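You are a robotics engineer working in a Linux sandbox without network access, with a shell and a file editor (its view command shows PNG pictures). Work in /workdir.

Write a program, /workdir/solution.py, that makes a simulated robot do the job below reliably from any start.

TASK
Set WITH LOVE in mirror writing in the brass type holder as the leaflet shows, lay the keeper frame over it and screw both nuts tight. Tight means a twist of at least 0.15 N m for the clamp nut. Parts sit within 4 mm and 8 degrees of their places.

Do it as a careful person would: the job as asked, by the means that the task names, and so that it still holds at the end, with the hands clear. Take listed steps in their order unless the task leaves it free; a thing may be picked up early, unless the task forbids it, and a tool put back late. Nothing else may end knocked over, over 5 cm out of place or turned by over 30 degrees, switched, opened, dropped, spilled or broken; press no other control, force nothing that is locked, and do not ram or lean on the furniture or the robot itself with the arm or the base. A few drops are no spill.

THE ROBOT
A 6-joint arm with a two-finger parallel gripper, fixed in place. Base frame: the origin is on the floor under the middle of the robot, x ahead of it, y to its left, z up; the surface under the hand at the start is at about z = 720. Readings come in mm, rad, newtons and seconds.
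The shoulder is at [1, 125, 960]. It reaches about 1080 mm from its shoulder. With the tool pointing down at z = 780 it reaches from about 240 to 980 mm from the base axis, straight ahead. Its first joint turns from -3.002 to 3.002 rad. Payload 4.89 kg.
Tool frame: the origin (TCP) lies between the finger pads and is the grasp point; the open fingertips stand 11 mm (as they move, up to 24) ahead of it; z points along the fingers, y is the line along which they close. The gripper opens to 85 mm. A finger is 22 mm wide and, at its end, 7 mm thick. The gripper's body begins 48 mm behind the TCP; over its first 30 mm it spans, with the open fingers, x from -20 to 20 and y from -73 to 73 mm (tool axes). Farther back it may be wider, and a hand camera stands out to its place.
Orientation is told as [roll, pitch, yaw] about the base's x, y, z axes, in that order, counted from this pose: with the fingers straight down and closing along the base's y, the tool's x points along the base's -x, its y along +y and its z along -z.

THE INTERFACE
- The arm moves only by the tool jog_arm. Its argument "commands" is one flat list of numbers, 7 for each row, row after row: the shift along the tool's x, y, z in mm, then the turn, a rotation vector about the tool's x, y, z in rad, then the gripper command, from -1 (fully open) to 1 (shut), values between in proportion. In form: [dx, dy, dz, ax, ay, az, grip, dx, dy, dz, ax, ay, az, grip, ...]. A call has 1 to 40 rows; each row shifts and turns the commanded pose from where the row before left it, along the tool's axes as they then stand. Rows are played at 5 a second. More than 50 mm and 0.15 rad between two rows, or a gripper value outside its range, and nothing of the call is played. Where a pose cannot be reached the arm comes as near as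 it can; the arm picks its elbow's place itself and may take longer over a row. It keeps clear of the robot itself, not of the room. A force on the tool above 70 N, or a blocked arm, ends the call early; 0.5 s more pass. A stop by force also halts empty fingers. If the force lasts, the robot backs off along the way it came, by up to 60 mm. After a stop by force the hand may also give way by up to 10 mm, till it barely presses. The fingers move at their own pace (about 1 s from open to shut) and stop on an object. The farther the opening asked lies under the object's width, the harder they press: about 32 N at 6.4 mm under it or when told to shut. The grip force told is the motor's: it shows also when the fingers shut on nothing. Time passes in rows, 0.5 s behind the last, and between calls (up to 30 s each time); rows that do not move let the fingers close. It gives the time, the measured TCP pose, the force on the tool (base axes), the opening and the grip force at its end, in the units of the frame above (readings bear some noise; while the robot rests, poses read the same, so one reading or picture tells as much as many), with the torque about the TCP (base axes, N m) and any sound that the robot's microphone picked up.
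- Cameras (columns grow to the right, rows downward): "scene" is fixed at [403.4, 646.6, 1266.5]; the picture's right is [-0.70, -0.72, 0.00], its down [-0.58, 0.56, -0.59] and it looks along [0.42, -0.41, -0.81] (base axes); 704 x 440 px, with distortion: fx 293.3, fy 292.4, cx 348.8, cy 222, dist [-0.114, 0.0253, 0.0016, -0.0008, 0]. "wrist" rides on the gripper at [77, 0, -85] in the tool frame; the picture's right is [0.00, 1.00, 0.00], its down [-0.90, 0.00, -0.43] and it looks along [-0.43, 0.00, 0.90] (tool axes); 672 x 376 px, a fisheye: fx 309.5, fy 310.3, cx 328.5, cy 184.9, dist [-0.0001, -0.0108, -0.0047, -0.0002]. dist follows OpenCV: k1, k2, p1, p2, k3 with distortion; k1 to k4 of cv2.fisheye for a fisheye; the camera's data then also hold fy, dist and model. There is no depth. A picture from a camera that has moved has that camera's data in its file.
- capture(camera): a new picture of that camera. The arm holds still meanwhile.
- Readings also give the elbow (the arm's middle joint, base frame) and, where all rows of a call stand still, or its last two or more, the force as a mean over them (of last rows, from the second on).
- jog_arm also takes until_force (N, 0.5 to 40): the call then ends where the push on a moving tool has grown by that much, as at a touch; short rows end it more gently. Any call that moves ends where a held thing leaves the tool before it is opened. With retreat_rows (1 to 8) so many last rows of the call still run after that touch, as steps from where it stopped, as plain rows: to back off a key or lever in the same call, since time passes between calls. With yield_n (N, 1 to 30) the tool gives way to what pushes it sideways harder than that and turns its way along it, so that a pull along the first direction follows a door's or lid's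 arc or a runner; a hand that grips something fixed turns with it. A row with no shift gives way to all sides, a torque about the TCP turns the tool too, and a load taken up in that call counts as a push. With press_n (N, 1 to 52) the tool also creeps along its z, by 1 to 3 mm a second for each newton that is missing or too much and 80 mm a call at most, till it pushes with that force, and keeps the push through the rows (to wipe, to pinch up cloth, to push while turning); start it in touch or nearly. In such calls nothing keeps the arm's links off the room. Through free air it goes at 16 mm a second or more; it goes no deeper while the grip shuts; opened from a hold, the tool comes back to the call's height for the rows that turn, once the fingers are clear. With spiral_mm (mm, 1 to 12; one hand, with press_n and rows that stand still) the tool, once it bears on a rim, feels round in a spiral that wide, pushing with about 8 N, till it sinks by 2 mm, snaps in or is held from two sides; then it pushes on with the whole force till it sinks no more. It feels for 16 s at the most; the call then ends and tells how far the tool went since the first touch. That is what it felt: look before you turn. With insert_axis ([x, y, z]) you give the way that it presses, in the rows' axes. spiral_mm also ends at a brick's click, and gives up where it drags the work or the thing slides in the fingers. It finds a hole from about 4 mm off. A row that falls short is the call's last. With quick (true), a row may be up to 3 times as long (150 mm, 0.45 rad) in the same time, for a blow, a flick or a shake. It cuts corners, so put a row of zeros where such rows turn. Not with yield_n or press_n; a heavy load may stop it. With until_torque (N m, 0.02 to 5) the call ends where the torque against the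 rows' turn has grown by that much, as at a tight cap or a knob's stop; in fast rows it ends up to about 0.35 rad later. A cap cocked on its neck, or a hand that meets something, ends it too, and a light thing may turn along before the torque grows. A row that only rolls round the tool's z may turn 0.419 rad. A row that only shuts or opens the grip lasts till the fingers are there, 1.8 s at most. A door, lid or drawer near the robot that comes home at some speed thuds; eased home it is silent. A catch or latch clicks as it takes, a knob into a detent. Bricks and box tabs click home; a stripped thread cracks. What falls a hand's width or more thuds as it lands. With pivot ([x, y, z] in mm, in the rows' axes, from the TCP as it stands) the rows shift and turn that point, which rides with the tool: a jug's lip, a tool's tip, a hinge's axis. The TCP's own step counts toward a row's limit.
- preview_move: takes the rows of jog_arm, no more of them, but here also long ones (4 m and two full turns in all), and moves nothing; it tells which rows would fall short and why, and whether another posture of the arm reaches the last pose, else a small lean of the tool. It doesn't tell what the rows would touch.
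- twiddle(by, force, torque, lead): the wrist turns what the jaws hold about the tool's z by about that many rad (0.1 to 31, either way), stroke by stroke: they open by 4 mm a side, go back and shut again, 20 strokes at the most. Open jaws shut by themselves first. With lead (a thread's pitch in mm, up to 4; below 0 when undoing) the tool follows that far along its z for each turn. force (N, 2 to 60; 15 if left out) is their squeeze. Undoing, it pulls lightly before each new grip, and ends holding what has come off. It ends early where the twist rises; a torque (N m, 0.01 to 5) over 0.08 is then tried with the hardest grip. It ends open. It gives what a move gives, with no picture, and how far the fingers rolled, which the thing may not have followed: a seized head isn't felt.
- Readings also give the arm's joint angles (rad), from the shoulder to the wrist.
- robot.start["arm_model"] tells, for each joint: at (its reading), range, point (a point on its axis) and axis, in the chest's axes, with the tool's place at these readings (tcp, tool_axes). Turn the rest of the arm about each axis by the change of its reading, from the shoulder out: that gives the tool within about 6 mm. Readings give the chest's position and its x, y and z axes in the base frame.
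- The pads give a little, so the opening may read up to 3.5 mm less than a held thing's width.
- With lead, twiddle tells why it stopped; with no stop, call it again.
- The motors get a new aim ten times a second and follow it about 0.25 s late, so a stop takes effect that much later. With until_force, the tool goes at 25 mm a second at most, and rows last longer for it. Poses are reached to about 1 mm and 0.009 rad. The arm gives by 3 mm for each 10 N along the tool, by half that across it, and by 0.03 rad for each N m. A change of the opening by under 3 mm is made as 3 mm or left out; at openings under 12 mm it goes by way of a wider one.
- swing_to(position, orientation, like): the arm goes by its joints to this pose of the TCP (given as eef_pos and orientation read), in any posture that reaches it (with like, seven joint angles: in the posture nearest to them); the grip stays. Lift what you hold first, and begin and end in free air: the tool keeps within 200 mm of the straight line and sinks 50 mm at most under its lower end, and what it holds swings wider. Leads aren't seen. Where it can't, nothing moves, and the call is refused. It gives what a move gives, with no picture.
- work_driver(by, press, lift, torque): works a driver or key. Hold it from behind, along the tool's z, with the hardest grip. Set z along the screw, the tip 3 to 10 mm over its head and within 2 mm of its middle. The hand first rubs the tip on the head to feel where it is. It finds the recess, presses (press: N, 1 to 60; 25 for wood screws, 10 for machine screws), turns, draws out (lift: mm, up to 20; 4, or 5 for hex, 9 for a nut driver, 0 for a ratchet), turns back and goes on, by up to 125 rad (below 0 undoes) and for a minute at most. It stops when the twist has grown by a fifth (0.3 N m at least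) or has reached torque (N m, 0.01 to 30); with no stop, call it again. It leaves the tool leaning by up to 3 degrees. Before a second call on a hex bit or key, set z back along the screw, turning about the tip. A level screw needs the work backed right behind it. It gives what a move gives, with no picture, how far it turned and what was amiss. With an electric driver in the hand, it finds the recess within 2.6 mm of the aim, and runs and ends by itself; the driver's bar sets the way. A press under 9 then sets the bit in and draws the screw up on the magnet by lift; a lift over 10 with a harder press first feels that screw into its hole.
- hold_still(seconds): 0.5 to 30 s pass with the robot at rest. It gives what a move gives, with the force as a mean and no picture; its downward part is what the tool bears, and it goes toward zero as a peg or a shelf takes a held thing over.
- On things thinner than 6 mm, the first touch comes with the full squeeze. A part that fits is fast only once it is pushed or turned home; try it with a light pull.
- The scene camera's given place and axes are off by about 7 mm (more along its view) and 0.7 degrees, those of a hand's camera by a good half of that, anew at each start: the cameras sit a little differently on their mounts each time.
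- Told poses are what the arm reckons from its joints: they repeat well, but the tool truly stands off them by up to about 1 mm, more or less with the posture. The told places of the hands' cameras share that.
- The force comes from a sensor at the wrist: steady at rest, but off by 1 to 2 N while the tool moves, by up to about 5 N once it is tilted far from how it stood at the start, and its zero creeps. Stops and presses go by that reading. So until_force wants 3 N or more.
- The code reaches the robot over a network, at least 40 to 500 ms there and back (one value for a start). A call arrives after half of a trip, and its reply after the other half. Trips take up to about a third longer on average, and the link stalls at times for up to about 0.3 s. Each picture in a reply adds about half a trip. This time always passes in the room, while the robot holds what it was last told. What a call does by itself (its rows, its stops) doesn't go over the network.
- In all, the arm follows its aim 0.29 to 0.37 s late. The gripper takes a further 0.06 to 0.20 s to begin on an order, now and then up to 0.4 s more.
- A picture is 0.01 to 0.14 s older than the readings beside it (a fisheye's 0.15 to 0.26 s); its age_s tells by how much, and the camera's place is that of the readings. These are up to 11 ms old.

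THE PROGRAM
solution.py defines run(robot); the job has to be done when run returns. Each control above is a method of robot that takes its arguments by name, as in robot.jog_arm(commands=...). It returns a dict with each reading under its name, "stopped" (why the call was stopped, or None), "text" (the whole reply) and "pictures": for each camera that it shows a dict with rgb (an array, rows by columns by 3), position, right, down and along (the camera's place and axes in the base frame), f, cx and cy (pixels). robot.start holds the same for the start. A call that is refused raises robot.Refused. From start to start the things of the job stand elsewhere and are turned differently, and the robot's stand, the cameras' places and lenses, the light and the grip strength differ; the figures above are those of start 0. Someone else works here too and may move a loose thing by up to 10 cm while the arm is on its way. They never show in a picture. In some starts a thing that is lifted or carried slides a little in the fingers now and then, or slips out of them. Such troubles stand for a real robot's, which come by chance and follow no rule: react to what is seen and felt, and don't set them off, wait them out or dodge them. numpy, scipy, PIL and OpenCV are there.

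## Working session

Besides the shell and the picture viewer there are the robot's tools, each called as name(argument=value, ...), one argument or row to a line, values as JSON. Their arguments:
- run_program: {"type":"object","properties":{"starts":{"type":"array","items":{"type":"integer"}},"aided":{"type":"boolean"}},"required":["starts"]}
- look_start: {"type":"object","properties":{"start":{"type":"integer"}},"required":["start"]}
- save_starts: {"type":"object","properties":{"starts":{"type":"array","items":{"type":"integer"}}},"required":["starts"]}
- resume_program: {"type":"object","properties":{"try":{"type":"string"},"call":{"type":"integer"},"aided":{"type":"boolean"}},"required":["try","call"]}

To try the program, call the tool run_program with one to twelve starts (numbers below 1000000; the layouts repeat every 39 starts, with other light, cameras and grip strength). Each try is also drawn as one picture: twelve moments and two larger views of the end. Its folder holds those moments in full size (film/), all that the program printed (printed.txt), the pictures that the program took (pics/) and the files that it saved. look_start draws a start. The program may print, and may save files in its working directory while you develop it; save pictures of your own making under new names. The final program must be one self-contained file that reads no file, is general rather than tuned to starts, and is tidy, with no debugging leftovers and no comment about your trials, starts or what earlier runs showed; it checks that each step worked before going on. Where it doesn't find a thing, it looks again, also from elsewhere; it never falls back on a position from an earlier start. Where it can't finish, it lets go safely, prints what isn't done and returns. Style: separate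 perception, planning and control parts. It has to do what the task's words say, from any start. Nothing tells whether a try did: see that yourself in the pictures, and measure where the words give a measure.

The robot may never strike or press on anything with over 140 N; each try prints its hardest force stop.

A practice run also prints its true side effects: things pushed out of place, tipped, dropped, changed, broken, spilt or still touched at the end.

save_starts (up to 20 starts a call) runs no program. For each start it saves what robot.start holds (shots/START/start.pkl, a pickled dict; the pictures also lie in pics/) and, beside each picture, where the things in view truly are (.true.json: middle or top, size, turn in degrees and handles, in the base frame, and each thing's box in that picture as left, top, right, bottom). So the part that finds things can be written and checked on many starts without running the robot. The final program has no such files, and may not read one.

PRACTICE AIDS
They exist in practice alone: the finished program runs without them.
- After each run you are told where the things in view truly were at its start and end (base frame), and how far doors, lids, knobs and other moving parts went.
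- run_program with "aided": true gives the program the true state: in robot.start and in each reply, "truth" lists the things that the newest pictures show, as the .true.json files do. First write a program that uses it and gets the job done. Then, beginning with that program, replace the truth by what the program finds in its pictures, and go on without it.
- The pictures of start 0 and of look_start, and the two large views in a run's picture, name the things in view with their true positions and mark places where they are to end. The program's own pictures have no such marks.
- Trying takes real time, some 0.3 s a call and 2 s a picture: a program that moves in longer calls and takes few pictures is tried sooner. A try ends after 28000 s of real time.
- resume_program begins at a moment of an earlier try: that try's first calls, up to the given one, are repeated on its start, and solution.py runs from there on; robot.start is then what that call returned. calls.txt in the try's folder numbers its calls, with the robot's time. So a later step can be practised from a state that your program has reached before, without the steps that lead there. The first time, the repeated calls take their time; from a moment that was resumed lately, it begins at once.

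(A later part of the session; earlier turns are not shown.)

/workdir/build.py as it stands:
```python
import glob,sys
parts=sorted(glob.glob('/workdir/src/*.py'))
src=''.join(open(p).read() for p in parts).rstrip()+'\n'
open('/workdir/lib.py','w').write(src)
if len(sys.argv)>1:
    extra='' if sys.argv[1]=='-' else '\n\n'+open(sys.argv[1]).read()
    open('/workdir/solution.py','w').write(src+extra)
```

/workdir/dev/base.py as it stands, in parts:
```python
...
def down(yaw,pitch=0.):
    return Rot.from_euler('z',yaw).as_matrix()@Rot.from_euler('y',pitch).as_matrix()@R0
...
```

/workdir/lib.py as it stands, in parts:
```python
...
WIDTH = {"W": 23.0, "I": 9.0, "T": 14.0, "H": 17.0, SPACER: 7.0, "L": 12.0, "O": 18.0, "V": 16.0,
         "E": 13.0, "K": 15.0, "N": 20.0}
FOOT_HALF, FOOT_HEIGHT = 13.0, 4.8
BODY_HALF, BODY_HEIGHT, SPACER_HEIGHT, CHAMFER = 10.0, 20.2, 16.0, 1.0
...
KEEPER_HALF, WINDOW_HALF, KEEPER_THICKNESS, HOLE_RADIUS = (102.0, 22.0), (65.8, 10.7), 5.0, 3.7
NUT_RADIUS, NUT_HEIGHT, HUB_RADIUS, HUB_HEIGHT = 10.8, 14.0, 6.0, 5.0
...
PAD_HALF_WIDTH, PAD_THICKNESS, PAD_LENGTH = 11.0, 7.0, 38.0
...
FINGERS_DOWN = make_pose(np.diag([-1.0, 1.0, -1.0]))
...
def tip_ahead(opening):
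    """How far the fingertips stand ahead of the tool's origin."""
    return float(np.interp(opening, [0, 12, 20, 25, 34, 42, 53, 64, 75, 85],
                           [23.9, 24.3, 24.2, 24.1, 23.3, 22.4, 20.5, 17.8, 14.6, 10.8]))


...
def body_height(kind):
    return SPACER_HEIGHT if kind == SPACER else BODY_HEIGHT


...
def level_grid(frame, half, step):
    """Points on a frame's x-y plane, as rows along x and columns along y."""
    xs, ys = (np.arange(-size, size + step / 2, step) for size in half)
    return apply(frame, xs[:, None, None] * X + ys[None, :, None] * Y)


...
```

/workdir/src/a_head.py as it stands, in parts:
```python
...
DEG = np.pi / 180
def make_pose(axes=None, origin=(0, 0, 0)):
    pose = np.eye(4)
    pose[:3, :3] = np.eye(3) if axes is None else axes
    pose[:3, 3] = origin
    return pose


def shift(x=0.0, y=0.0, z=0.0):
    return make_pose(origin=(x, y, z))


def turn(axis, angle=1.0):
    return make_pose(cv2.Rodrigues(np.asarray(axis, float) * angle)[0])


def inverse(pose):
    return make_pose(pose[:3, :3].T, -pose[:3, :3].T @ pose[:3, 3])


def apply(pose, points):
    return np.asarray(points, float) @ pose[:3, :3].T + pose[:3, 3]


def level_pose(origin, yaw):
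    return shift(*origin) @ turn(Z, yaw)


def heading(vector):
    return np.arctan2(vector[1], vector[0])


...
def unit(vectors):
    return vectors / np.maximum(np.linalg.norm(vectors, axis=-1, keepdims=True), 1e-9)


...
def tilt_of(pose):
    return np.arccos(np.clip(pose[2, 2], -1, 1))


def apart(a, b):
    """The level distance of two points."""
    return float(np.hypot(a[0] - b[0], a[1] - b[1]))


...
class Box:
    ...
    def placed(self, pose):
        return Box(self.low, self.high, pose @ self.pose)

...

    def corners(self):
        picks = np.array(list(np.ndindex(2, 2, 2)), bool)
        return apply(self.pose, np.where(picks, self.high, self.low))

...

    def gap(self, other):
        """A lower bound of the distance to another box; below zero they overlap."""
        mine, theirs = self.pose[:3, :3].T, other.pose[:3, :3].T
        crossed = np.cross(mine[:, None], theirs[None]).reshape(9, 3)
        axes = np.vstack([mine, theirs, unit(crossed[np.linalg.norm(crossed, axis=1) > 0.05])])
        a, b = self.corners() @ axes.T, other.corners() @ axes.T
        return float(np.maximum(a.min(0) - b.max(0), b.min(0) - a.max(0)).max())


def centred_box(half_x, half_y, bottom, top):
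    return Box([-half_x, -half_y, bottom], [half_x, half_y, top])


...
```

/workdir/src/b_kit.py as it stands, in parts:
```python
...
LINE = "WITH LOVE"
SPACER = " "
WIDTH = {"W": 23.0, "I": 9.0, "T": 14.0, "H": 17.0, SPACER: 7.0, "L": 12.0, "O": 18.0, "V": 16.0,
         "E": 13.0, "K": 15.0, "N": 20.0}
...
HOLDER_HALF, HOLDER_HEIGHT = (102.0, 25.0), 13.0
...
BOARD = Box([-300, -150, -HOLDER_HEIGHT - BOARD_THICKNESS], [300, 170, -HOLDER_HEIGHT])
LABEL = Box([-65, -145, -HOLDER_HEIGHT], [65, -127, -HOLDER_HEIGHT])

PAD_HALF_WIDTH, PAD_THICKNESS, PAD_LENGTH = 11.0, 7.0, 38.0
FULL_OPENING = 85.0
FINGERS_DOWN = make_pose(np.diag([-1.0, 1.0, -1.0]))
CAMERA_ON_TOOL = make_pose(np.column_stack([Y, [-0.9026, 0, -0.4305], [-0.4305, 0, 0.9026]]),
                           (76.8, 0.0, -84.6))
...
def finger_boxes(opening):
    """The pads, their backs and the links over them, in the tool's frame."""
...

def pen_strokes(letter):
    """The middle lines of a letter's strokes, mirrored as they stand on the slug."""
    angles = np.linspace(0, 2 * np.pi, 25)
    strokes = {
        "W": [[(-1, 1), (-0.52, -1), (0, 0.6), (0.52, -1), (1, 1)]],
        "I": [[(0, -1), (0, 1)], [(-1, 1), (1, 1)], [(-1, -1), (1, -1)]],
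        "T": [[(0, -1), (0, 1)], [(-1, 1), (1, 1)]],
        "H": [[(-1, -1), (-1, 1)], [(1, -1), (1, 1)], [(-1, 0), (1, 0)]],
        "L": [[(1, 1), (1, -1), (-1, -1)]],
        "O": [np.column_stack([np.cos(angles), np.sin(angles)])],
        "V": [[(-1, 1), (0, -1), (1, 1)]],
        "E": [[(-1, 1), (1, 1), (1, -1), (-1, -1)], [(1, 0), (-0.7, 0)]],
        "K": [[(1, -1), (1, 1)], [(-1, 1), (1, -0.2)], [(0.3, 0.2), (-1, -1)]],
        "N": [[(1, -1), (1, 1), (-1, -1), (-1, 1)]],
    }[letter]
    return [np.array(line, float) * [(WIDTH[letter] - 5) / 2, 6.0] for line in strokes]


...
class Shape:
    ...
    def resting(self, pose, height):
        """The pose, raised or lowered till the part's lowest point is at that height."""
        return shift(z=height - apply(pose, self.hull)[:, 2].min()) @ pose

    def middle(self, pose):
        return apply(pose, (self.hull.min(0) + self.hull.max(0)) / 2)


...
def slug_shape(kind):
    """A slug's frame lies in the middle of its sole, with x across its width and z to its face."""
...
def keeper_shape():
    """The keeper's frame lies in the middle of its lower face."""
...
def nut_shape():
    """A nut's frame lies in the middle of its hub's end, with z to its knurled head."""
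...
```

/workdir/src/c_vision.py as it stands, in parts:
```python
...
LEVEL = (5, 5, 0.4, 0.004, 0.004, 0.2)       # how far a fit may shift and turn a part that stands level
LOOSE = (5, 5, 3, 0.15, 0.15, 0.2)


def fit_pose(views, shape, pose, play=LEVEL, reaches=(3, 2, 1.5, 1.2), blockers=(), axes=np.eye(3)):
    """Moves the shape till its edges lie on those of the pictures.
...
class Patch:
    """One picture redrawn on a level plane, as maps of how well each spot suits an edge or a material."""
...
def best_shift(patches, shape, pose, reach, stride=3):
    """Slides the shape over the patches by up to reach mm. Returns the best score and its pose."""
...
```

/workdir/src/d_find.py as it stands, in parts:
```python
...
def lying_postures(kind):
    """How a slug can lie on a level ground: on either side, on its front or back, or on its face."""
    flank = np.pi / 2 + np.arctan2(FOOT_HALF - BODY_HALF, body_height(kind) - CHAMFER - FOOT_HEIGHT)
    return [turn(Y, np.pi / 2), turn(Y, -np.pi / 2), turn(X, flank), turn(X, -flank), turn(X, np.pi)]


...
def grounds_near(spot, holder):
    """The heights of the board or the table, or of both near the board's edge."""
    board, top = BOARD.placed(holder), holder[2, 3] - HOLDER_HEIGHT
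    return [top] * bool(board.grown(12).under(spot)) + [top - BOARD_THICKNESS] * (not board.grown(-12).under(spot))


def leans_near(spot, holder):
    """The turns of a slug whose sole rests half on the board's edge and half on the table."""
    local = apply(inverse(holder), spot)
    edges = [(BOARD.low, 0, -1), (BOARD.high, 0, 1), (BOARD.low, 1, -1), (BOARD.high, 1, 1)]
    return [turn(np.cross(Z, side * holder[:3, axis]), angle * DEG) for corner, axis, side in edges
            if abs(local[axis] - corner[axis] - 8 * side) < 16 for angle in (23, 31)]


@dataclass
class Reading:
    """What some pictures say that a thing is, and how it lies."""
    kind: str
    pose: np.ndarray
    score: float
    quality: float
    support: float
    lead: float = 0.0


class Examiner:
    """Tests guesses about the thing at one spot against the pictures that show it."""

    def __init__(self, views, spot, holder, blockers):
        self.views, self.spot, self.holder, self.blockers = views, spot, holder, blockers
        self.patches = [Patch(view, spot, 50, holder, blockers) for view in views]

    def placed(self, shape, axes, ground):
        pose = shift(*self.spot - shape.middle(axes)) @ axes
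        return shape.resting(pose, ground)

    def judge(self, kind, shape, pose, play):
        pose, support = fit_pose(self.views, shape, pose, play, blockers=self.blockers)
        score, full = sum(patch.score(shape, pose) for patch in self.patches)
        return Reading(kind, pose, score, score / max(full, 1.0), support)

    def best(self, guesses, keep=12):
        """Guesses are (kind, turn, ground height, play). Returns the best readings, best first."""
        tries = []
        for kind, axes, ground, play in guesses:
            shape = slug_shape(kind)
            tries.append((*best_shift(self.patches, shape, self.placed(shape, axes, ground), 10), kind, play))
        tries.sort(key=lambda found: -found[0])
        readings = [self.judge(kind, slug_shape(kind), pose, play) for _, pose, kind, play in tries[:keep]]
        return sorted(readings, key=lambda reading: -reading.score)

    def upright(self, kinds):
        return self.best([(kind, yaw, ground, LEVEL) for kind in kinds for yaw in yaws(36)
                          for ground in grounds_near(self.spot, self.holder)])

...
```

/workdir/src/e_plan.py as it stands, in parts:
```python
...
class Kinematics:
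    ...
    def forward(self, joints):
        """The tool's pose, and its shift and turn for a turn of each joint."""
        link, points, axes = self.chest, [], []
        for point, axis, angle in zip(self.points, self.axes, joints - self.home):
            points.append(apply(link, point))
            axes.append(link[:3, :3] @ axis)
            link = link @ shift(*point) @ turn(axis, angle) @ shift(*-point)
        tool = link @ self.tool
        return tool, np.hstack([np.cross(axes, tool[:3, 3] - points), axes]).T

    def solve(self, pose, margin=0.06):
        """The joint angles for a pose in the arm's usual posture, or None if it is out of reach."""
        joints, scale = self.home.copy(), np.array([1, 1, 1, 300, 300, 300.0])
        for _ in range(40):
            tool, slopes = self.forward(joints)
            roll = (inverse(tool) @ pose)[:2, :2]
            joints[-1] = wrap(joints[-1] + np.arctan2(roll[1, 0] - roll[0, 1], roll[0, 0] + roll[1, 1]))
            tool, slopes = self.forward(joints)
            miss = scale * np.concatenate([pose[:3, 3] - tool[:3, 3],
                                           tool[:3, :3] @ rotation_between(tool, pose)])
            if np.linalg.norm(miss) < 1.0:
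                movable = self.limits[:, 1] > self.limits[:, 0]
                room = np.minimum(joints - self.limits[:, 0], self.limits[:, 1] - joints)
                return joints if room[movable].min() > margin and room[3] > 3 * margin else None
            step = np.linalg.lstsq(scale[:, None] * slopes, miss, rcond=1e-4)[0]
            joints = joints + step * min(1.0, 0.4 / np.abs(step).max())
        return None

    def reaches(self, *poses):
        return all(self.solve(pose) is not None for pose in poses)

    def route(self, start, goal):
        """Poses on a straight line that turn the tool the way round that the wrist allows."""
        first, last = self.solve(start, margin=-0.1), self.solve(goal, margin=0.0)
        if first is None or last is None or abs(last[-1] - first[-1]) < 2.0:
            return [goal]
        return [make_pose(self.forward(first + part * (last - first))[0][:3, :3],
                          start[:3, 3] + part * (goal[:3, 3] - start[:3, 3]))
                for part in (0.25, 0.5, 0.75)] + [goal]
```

View /workdir/v.png

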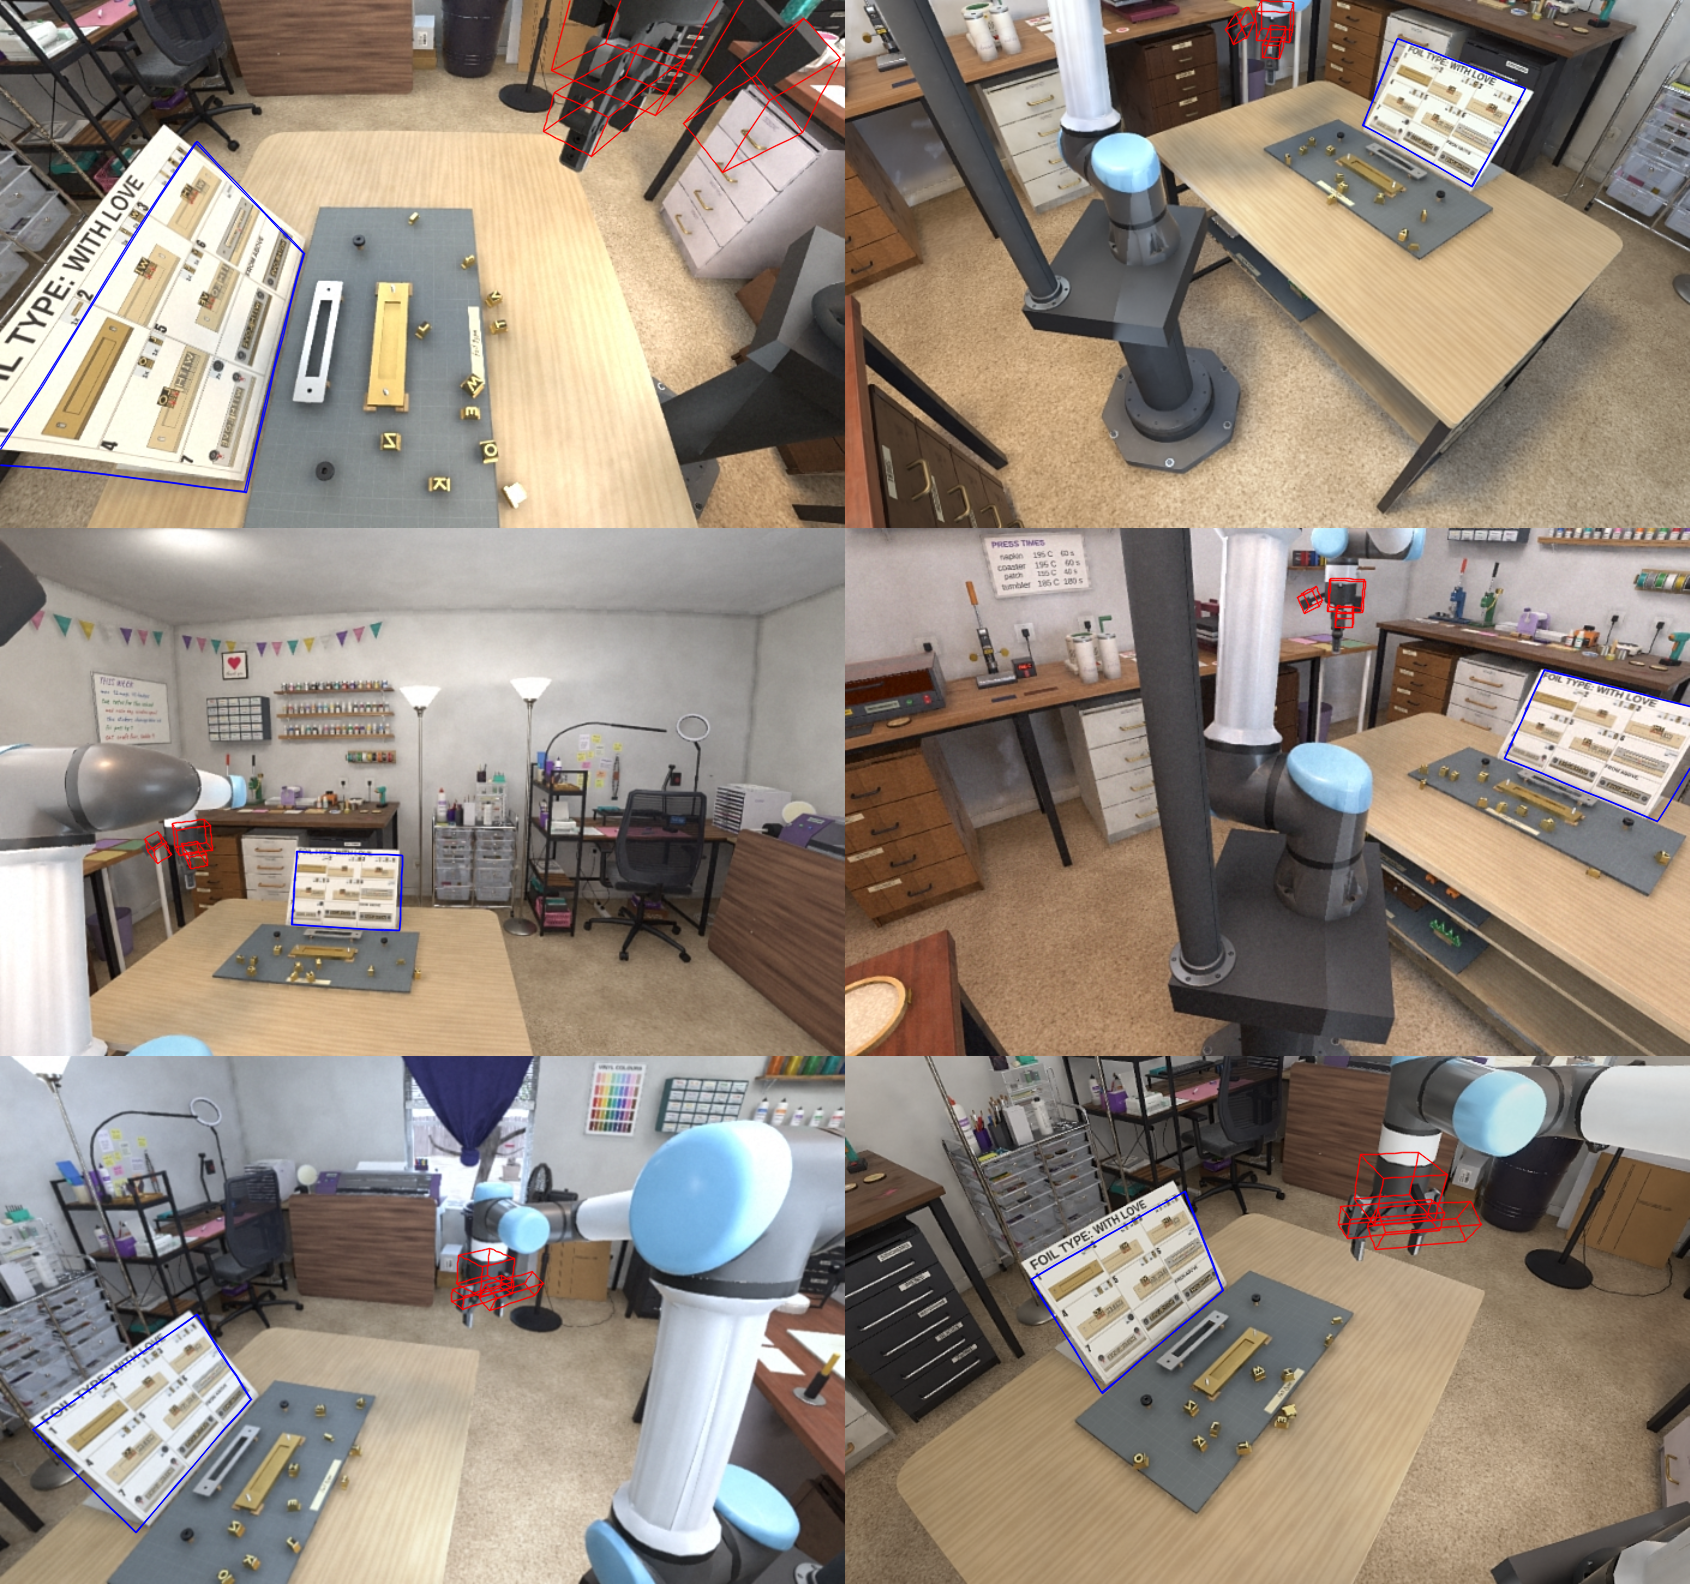

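```bash
cd /workdir && python3 - <<'E'
s=open('src/a_head.py').read()
i=s.index('    def gap(self, other):'); j=s.index('def centred_box')
s=s[:i].rstrip()+'''


def least_gap(boxes, others):
    """A lower bound of the distance between two sets of boxes; below zero they overlap."""
    def measures(group):
        poses = np.array([box.pose for box in group])
        low, high = np.array([box.low for box in group]), np.array([box.high for box in group])
        axes = poses[:, :3, :3].transpose(0, 2, 1)
        return poses[:, :3, 3] + np.einsum("ni,nij->nj", (low + high) / 2, axes), axes, (high - low) / 2

    (middle_a, axes_a, half_a), (middle_b, axes_b, half_b) = measures(boxes), measures(others)
    a, b = np.broadcast_arrays(axes_a[:, None], axes_b[None])
    crossed = np.cross(a[:, :, :, None], b[:, :, None]).reshape(len(boxes), len(others), 9, 3)
    lines = np.concatenate([a, b, unit(crossed + 1e-6)], axis=2)
    distance = np.abs(lines @ (middle_a[:, None] - middle_b)[..., None])
    extent = (np.abs(lines @ a.swapaxes(2, 3)) @ half_a[:, None, :, None]
              + np.abs(lines @ b.swapaxes(2, 3)) @ half_b[None, :, :, None])
    return float((distance - extent).max(axis=2).min())


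'''+s[j:]
s=s.replace('''def apart(a, b):''','''def plumbed(tool):
    """The tool's pose, turned the shortest way till the fingers point straight down."""
    axis = np.cross(tool[:3, 2], -Z)
    swing = turn(unit(axis), np.arctan2(np.linalg.norm(axis), -tool[2, 2]))
    return make_pose(swing[:3, :3] @ tool[:3, :3], tool[:3, 3])


def raised(pose, height):
    """The pose, lifted to that height if it is lower."""
    return shift(z=max(0.0, height - pose[2, 3])) @ pose


def apart(a, b):''')
open('src/a_head.py','w').write(s)

s=open('src/b_kit.py').read()
s=s.replace('''SPACER = " "
''','''SPACER, NUT = " ", "nut"
SYMMETRIC = "IHON" + SPACER
''')
s=s.replace('''LABEL = Box([-65, -145, -HOLDER_HEIGHT], [65, -127, -HOLDER_HEIGHT])
''','''LABEL = Box([-65, -145, -HOLDER_HEIGHT], [65, -127, -HOLDER_HEIGHT])
TABLE = Box([-900, -900, -200], [900, 900, BOARD.low[2]])
LEAFLET = Box([-230, 0, 0], [230, 120, 305], shift(0, 178, BOARD.low[2]) @ turn(X, -20 * DEG))
HOLDER_SEAT = centred_box(109, 33, -HOLDER_HEIGHT, 0)
KEEPER_REST = shift(0, 110, -3)
''')
s=s.replace('''def pen_strokes(letter):''','''def hand_boxes(opening):
    """The fingers, and with some room to spare the gripper's body, the flange and the camera."""
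    return finger_boxes(opening) + [centred_box(26, 78, -80, -46), centred_box(46, 50, -290, -74),
                                    Box([-70, -26, -48], [70, 26, 11], CAMERA_ON_TOOL)]


def pen_strokes(letter):''')
s=s.rstrip()+'''


def shape_of(kind):
    return nut_shape() if kind == NUT else slug_shape(kind)


def name_of(kind):
    return {NUT: "clamp nut", SPACER: "spacer"}.get(kind, f"letter {kind}")
'''
s=s.replace('''    def middle(self, pose):''','''    def bounds(self, pose):
        return Box(self.hull.min(0), self.hull.max(0), pose)

    def middle(self, pose):''')
open('src/b_kit.py','w').write(s)

s=open('src/d_find.py').read()
i=s.index('@dataclass\nclass Reading')
s=s[:i]+'''@dataclass
class Reading:
    """What some pictures say that a thing is, and how it lies."""
    kind: str
    pose: np.ndarray
    score: float
    quality: float      # the score as a share of what a perfect picture would give
    support: float      # the share of the edges that were found
    lead: float = 1.0   # by what share the score beats that of any other letter or posture

    @property
    def middle(self):
        return shape_of(self.kind).middle(self.pose)

    @property
    def face_up(self):
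        return tilt_of(self.pose) < 50 * DEG

    @property
    def sure(self):
        return self.face_up and self.quality > 0.42 and self.lead > 0.1

    def differs_from(self, other):
        along, upward = (self.pose[:3, axis] @ other.pose[:3, axis] for axis in (0, 2))
        along = 1 if self.kind == NUT else abs(along) if self.kind in SYMMETRIC else along
        return self.kind != other.kind or min(along, upward) < 0.8


def best_reading(readings):
    best = max(readings, key=lambda reading: reading.score)
    rival = max([reading.score for reading in readings if reading.differs_from(best)], default=0.0)
    best.lead = 1 - rival / max(best.score, 1.0)
    return best


class Examiner:
    """Tests guesses about the thing at one spot against the pictures that show it."""

    def __init__(self, views, spot, holder, blockers):
        self.views, self.spot, self.holder, self.blockers = views, spot, holder, blockers
        self.patches = [Patch(view, spot, 50, holder, blockers) for view in views]
        self.grounds = grounds_near(spot, holder)

    def judge(self, kind, pose, play):
        pose, support = fit_pose(self.views, shape_of(kind), pose, play, blockers=self.blockers)
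        score, full = sum(patch.score(shape_of(kind), pose) for patch in self.patches)
        return Reading(kind, pose, score, score / max(full, 1.0), support)

    def sift(self, guesses, play, keep):
        """Each guess is a kind, a turn and the height that it rests on. Returns the better ones, fitted."""
        tries = []
        for kind, axes, ground in guesses:
            shape = shape_of(kind)
            start = shape.resting(shift(*self.spot - shape.middle(axes)) @ axes, ground)
            tries.append((*best_shift(self.patches, shape, start, 10), kind))
        tries.sort(key=lambda found: -found[0])
        return [self.judge(kind, pose, play) for _, pose, kind in tries[:keep]]

    def upright(self, letters):
        slugs = [(kind, yaw, ground) for kind in letters for yaw in yaws(36) for ground in self.grounds]
        nuts = [(NUT, np.eye(4), ground + rise) for ground in self.grounds for rise in (0, 6, 12)]
        return self.sift(slugs, LEVEL, 12) + self.sift(nuts, SLIDING, 3)

    def tipped(self, letters):
        lying = [(kind, yaw @ posture, ground) for kind in letters for posture in lying_postures(kind)
                 for yaw in yaws(30) for ground in self.grounds]
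        leaning = [(kind, lean @ yaw, self.holder[2, 3] + TABLE.high[2]) for kind in letters
                   for yaw in yaws(30) for lean in leans_near(self.spot, self.holder)]
        return self.sift(lying, LEVEL, 24) + self.sift(leaning, LOOSE, 12)


def fit_held(view, shape, expected):
    """How a part sits between the pads, as its pose in the tool's frame, and the share of its edges found.

    It may have slid or turned in the plane of the pads since it was taken.
    """
    axes, play = view.tool[:3, :3], (2, 0.3, 2, 0.004, 0.05, 0.004)
    fits = []
    for x, z in np.ndindex(5, 7):
        start = view.tool @ shift(2.0 * x - 4, 0, 2.0 * z - 4) @ expected
        pose, support = fit_pose([view], shape, start, play, axes=axes)
        pose = inverse(view.tool) @ pose
        fits.append((support - 0.008 * np.linalg.norm(pose[:3, 3] - expected[:3, 3]), pose, support))
    return max(fits, key=lambda fit: fit[0])[1:]


def sight_keeper(view, centre, holder, blockers):
    """The best place for the keeper within a hand's length of a spot."""
    patch = Patch(view, centre, 250, holder, blockers, step=1.5)
    starts = [level_pose(centre, heading(holder[:3, 0]) + yaw * DEG) for yaw in range(-88, 90, 4)]
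    return max((best_shift([patch], keeper_shape(), start, 130, 2) for start in starts), key=lambda fit: fit[0])[1]


def fit_keeper(views, guess, holder, blockers):
    """The keeper's pose from pictures taken from two sides, and the share of its edges that were found."""
    patches = [Patch(view, guess[:3, 3], 130, holder, blockers, step=0.75) for view in views]
    tries = [best_shift(patches, keeper_shape(), shift(z=z) @ guess @ turn(Z, yaw * DEG), 12, 2)
             for z in (-20, -15, -10, -5, 0, 5) for yaw in (-3, -1.5, 0, 1.5, 3)]
    fits = [fit_pose(views, keeper_shape(), start, (5, 5, 5, 0.01, 0.01, 0.1), (4, 3, 2, 1.5, 1.2), blockers)
            for _, start in sorted(tries, key=lambda found: -found[0])[:4]]
    return max(fits, key=lambda fit: fit[1])
'''
open('src/d_find.py','w').write(s)
s=open('src/c_vision.py').read()
s=s.replace('''LOOSE = (5, 5, 3, 0.15, 0.15, 0.2)
''','''SLIDING = (5, 5, 5, 0.004, 0.004, 0.004)
LOOSE = (5, 5, 3, 0.15, 0.15, 0.2)
''')
open('src/c_vision.py','w').write(s)
E
python3 build.py; ls runs/012_start0/pics | head -8; ls runs/012_start0/pics | wc -l; cat runs/012_start0/pics/003_wrist.json | head -c 900; echo; sed -n 1,30p runs/012_start0/calls.txt | cut -c1-150
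```

```text
000_scene.json
000_scene.png
000_wrist.json
000_wrist.png
007_wrist.json
007_wrist.png
011_wrist.json
011_wrist.png
22

1 3.1 s jog_arm
2 4.9 s jog_arm
3 6.8 s jog_arm
4 8.2 s jog_arm
5 9.6 s jog_arm
6 9.7 s capture
7 16.3 s jog_arm
8 17.7 s jog_arm
9 17.8 s capture
10 19.4 s jog_arm
11 21.2 s jog_arm
12 22.6 s jog_arm
13 22.7 s capture
14 23.9 s jog_arm
15 25.1 s jog_arm
16 26.7 s jog_arm
17 28.0 s jog_arm
18 28.2 s capture
19 29.4 s jog_arm
20 30.6 s jog_arm
21 32.3 s jog_arm
22 33.6 s jog_arm
23 33.7 s capture
24 35.0 s jog_arm
25 36.1 s jog_arm
26 38.3 s jog_arm
27 39.7 s jog_arm
28 39.8 s capture
29 41.0 s jog_arm
30 42.2 s jog_armcat: runs/012_start0/pics/003_wrist.json: No such file or directory
```

```bash
cd /workdir && python3 - <<'E'
s=open('src/e_plan.py').read()
s=s.replace('''        """The tool's pose, and its shift and turn for a turn of each joint."""''','''        """The tool's pose, its shift and turn for a turn of each joint, and the joints' places."""''')
s=s.replace("np.hstack([np.cross(axes, tool[:3, 3] - points), axes]).T\n","np.hstack([np.cross(axes, tool[:3, 3] - points), axes]).T, points\n")
s=s.replace('''            tool, slopes = self.forward(joints)
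            roll = (inverse(tool) @ pose)[:2, :2]''','''            roll = (inverse(self.forward(joints)[0]) @ pose)[:2, :2]''')
s=s.replace("            tool, slopes = self.forward(joints)\n","            tool, slopes, _ = self.forward(joints)\n")
s=s.replace('''    def route(self''','''    def wrist_boxes(self, joints):
        return [centred_box(55, 55, -62, 62).placed(shift(*point)) for point in self.forward(joints)[2][4:6]]

    def route(self''')
s=s.rstrip()+'''


@dataclass
class Grasp:
    tool: np.ndarray    # the tool's pose in the part's frame
    span: float         # the part's width between the pads
    opening: float      # how far the fingers open to come and go
    worth: float = 0.0


def make_grasp(tip, span, opening, across=Y, angle=0.0, flip=0.0):
    """The fingers close along a part's x or y axis, and lean from its z axis by an angle about that."""
    square = turn(Z, heading(across) + np.pi / 2) @ FINGERS_DOWN
    return Grasp(shift(*tip) @ turn(across, angle) @ square @ turn(Z, flip) @ shift(z=-tip_ahead(span)),
                 span, opening)


def way_out(tool):
    """The steepest way up that leaves a part between the open pads untouched."""
    return unit(Z - tool[:3, 1] * tool[2, 1])


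def setting_grasps(kind):
    """Grasps that let a slug down beside the one before it: the pads end short of that side."""
    offset = WIDTH[kind] / 2 - PAD_HALF_WIDTH - 0.5
    return [make_grasp((offset, 0, height), 2 * BODY_HALF, opening, flip=flip)
            for height in (7.5, 10.5) for flip in (0, np.pi) for opening in (32, 26)]


def nut_grasps():
    return [make_grasp((0, 0, HUB_HEIGHT + 1.5), 2 * NUT_RADIUS, opening, flip=flip * DEG)
            for opening in (34, 28) for flip in (0, 180, 45, -45, 135, -135, 90, -90)]


def keeper_grasps():
    return [make_grasp((x, 0, -0.5), 2 * KEEPER_HALF[1], opening, flip=flip)
            for x in (0, 20, -20, 40, -40) for opening in (58, 52) for flip in (0, np.pi)]


def lean_cost(tool, up):
    """How near a grasp comes to the most that the hand may lean; the camera's side allows less."""
    lean = np.arccos(np.clip(-tool[:3, 2] @ up, -1, 1))
    return lean / ((58 if tool[:3, 0] @ up > 0 else 38) * DEG)


def turning_grasps(kind, before, after):
    """Grasps, best first, that keep the pads off the ground in one posture of a slug and in another."""
    hull, ups, grasps = slug_shape(kind).hull, (before[2, :3], after[2, :3]), []
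    half, top = WIDTH[kind] / 2, body_height(kind) - CHAMFER

    def sheet(side, reach, low, high, step):
        return np.array([a * side + z * Z for a in np.linspace(-reach, reach, round(2 * reach / step) + 1)
                         for z in np.linspace(low, high, round((high - low) / step) + 1)])

    for across, side, span, face, foot in (
            (Y, X, 2 * BODY_HALF, sheet(X, half, FOOT_HEIGHT, top, 1.5), sheet(X, half, 0, FOOT_HEIGHT, 2.5)),
            (X, Y, 2 * half, sheet(Y, BODY_HALF, 0, top, 1.5), np.zeros((0, 3)))):
        if abs(across @ ups[0]) > 0.6 or abs(across @ ups[1]) > 0.1:
            continue
        tips = sheet(side, 14, 0, 24, 0.7)
        for angle in np.arange(-180, 180, 6) * DEG:
            back = turn(across, angle)[:3, 2]
            wide = np.cross(across, back)
            if min(back @ up for up in ups) < np.cos(60 * DEG):
                continue

            def covered(points, margin):
                offsets = points - tips[:, None]
                return ((offsets @ back > -margin) & (np.abs(offsets @ wide) < PAD_HALF_WIDTH + margin)).sum(1)

            first, second = (tips @ up - PAD_HALF_WIDTH * abs(wide @ up) - (span / 2 + 12) * abs(across @ up)
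                             - (hull @ up).min() for up in ups)
            area = 2.0 * covered(face, 0) * (covered(foot, 1.5) == 0)
            worth = (np.sqrt(np.minimum(area, 170)) - 0.4 * np.maximum(1.2 - second, 0)
                     - 0.05 * np.linalg.norm(tips - face.mean(0), axis=1))
            for clearance in (1.2, 5, 11.5):
                allowed = (first > clearance) & (second > -2.5) & (area > 24)
                best = np.where(allowed, worth, -np.inf).argmax()
                for flip, gap in np.ndindex(2, 2) if allowed.any() else ():
                    grasp = make_grasp(tips[best], span, span + (12, 7)[gap], across, angle, flip * np.pi)
                    cost = max(lean_cost(grasp.tool, up) for up in ups)
                    grasp.worth = worth[best] - 2 * cost - gap
                    grasps += [grasp] * bool(cost <= 1)
    return sorted(grasps, key=lambda grasp: -grasp.worth)


def standing_postures(pose):
    """Upright, or for a slug on its front or back so nearly that it rocks onto its sole when let go."""
    return [turn(X, np.sign(pose[2, 1]) * 14 * DEG) if abs(pose[2, 1]) > 0.8 else np.eye(4)]


class Planner:
    """Chooses grasps and places that the arm reaches and that keep the hand off everything else."""

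    def __init__(self, kinematics, holder, obstacles):
        self.kinematics, self.holder, self.obstacles = kinematics, holder, obstacles
        self.grounds = [TABLE.placed(holder), BOARD.widened(1.5).placed(holder), LEAFLET.placed(holder)]

    def fits(self, tool, opening, room):
        """Whether the open hand can come to this pose with that much room beside the things around."""
        above = shift(*20 * way_out(tool)) @ tool
        hand = [box.placed(pose) for box in hand_boxes(opening) for pose in (tool, above)]
        if least_gap(hand, self.grounds) < 0.3 or least_gap(hand, self.obstacles) < room:
            return False
        joints = self.kinematics.solve(tool)
        return (joints is not None and self.kinematics.reaches(shift(z=75) @ tool, shift(z=75) @ plumbed(tool))
                and least_gap(self.kinematics.wrist_boxes(joints), self.grounds + self.obstacles) > 0)

    def choose(self, poses, grasps, rooms=(4, 2, 0.3)):
        """The first grasp that fits one of a part's poses, with as much room as can be had."""
        for room in rooms:
            for grasp in grasps:
                for pose in poses:
                    if self.fits(pose @ grasp.tool, grasp.opening, room):
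                        return pose, grasp
        return None

    def for_setting(self, kind, pose):
        poses = [pose, pose @ turn(Z, np.pi)] if kind in SYMMETRIC else [pose]
        return self.choose(poses, setting_grasps(kind))

    def free_place(self, kind, posture, grasp, near, next_grasps=()):
        """A pose on the board, close to a point, where a part can be put down and then taken again."""
        shape, top = shape_of(kind), self.holder[2, 3] - HOLDER_HEIGHT
        spots = level_grid(self.holder @ shift(0, -20), (260, 100), 20).reshape(-1, 3)
        for room in (12, 4):
            for spot in sorted(spots, key=lambda point: apart(point, near)):
                if least_gap([centred_box(14, 14, -HOLDER_HEIGHT, 10).placed(shift(*spot))], self.obstacles) < room + 6:
                    continue
                for yaw in yaws(12):
                    place = shape.resting(shift(*spot - shape.middle(yaw @ posture)) @ yaw @ posture, top)
                    if self.fits(shift(z=4) @ place @ grasp.tool, grasp.opening, room) and (
                            not next_grasps or self.choose([place], next_grasps, (room,))):
                        return place
        return None

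    def for_turning(self, kind, pose):
        """A grasp and a place that stand a slug up, or else lay it where it can be stood up next."""
        lying = sorted(lying_postures(kind)[:4], key=lambda posture: -posture[2, :3] @ pose[2, :3])
        for posture in standing_postures(pose) + lying:
            chosen = self.choose([pose], turning_grasps(kind, pose, posture))
            if chosen:
                standing = tilt_of(posture) < 45 * DEG
                following = [] if standing else turning_grasps(kind, posture, standing_postures(posture)[0])[:2]
                place = self.free_place(kind, posture, chosen[1], pose[:3, 3], following)
                if place is not None:
                    return chosen[1], place
        return None
'''
open('src/e_plan.py','w').write(s)
s=open('src/a_head.py').read()
s=s.replace('''    def corners(self):''','''    def widened(self, margin):
        return Box(self.low - margin * (X + Y), self.high + margin * (X + Y), self.pose)

    def corners(self):''')
open('src/a_head.py','w').write(s)
E
python3 build.py
cat > dev/c_plan.py <<'E'
from common import *
import tab
for kind in ' ILW':
  for nm,P in zip(['side+','side-','front','back','down'],lying_postures(kind)):
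    if nm in('side-','back'): continue
    t=time.time()
    after=standing_postures(P)[0] if nm!='down' else lying_postures(kind)[2]
    G=turning_grasps(kind,P,after)
    print(repr(kind),nm,len(G),'%.2fs'%(time.time()-t))
    for g in G[:3:2]:
        tip=apply(g.tool,[0,0,tip_ahead(g.span)])
        print('    tip',tip,'span',g.span,'worth %.1f'%g.worth,[('%.0f'%(np.arccos(-g.tool[:3,2]@p[2,:3])/DEG),'up' if g.tool[:3,0]@p[2,:3]>0 else 'down') for p in (P,after)])
E
python3 dev/c_plan.py
```

```text
' ' side+ 4 0.02s
    tip [-7.    0.    7.06] span 20.0 worth 2.6 [('54', 'up'), ('36', 'down')]
    tip [-7.    0.    7.06] span 20.0 worth 1.6 [('54', 'up'), ('36', 'down')]
' ' front 6 0.05s
    tip [ 0.   -2.1   8.47] span 7.0 worth 10.9 [('34', 'down'), ('58', 'up')]
    tip [ 0.   -2.1   8.47] span 7.0 worth 9.9 [('34', 'down'), ('58', 'up')]
' ' down 36 0.05s
    tip [ 0.   -0.7   8.47] span 7.0 worth 11.4 [('30', 'down'), ('44', 'up')]
    tip [ 0.   -2.8   7.06] span 7.0 worth 11.2 [('42', 'up'), ('32', 'down')]
'I' side+ 4 0.05s
    tip [-5.6   0.    7.76] span 20.0 worth 5.4 [('54', 'up'), ('36', 'down')]
    tip [-5.6   0.    7.76] span 20.0 worth 4.4 [('54', 'up'), ('36', 'down')]
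'I' front 18 0.05s
    tip [0.   0.   9.88] span 9.0 worth 11.2 [('54', 'up'), ('34', 'down')]
    tip [0.   0.   9.88] span 9.0 worth 11.1 [('36', 'down'), ('52', 'up')]
'I' down 36 0.04s
    tip [0.   0.   9.88] span 9.0 worth 11.4 [('48', 'up'), ('30', 'down')]
    tip [0.   0.   9.88] span 9.0 worth 11.4 [('30', 'down'), ('48', 'up')]
'L' side+ 8 0.04s
    tip [-4.2   0.    8.47] span 20.0 worth 7.3 [('54', 'up'), ('36', 'down')]
    tip [-2.8  0.  12. ] span 20.0 worth 5.7 [('36', 'down'), ('54', 'up')]
'L' front 18 0.05s
    tip [0.   0.   9.88] span 12.0 worth 11.2 [('54', 'up'), ('34', 'down')]
    tip [0.   0.   9.88] span 12.0 worth 11.1 [('36', 'down'), ('52', 'up')]
'L' down 36 0.04s
    tip [0.   0.   9.88] span 12.0 worth 11.4 [('48', 'up'), ('30', 'down')]
    tip [0.   0.   9.88] span 12.0 worth 11.4 [('30', 'down'), ('48', 'up')]
'W' side+ 12 0.06s
    tip [ 1.4   0.   12.71] span 20.0 worth 10.8 [('54', 'up'), ('36', 'down')]
    tip [ 1.4   0.   12.71] span 20.0 worth 9.8 [('54', 'up'), ('36', 'down')]
'W' front 18 0.05s
    tip [0.   0.   9.88] span 23.0 worth 11.2 [('54', 'up'), ('34', 'down')]
    tip [0.   0.   9.88] span 23.0 worth 11.1 [('36', 'down'), ('52', 'up')]
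'W' down 36 0.04s
    tip [0.   0.   9.88] span 23.0 worth 11.4 [('48', 'up'), ('30', 'down')]
    tip [0.   0.   9.88] span 23.0 worth 11.4 [('30', 'down'), ('48', 'up')]
```

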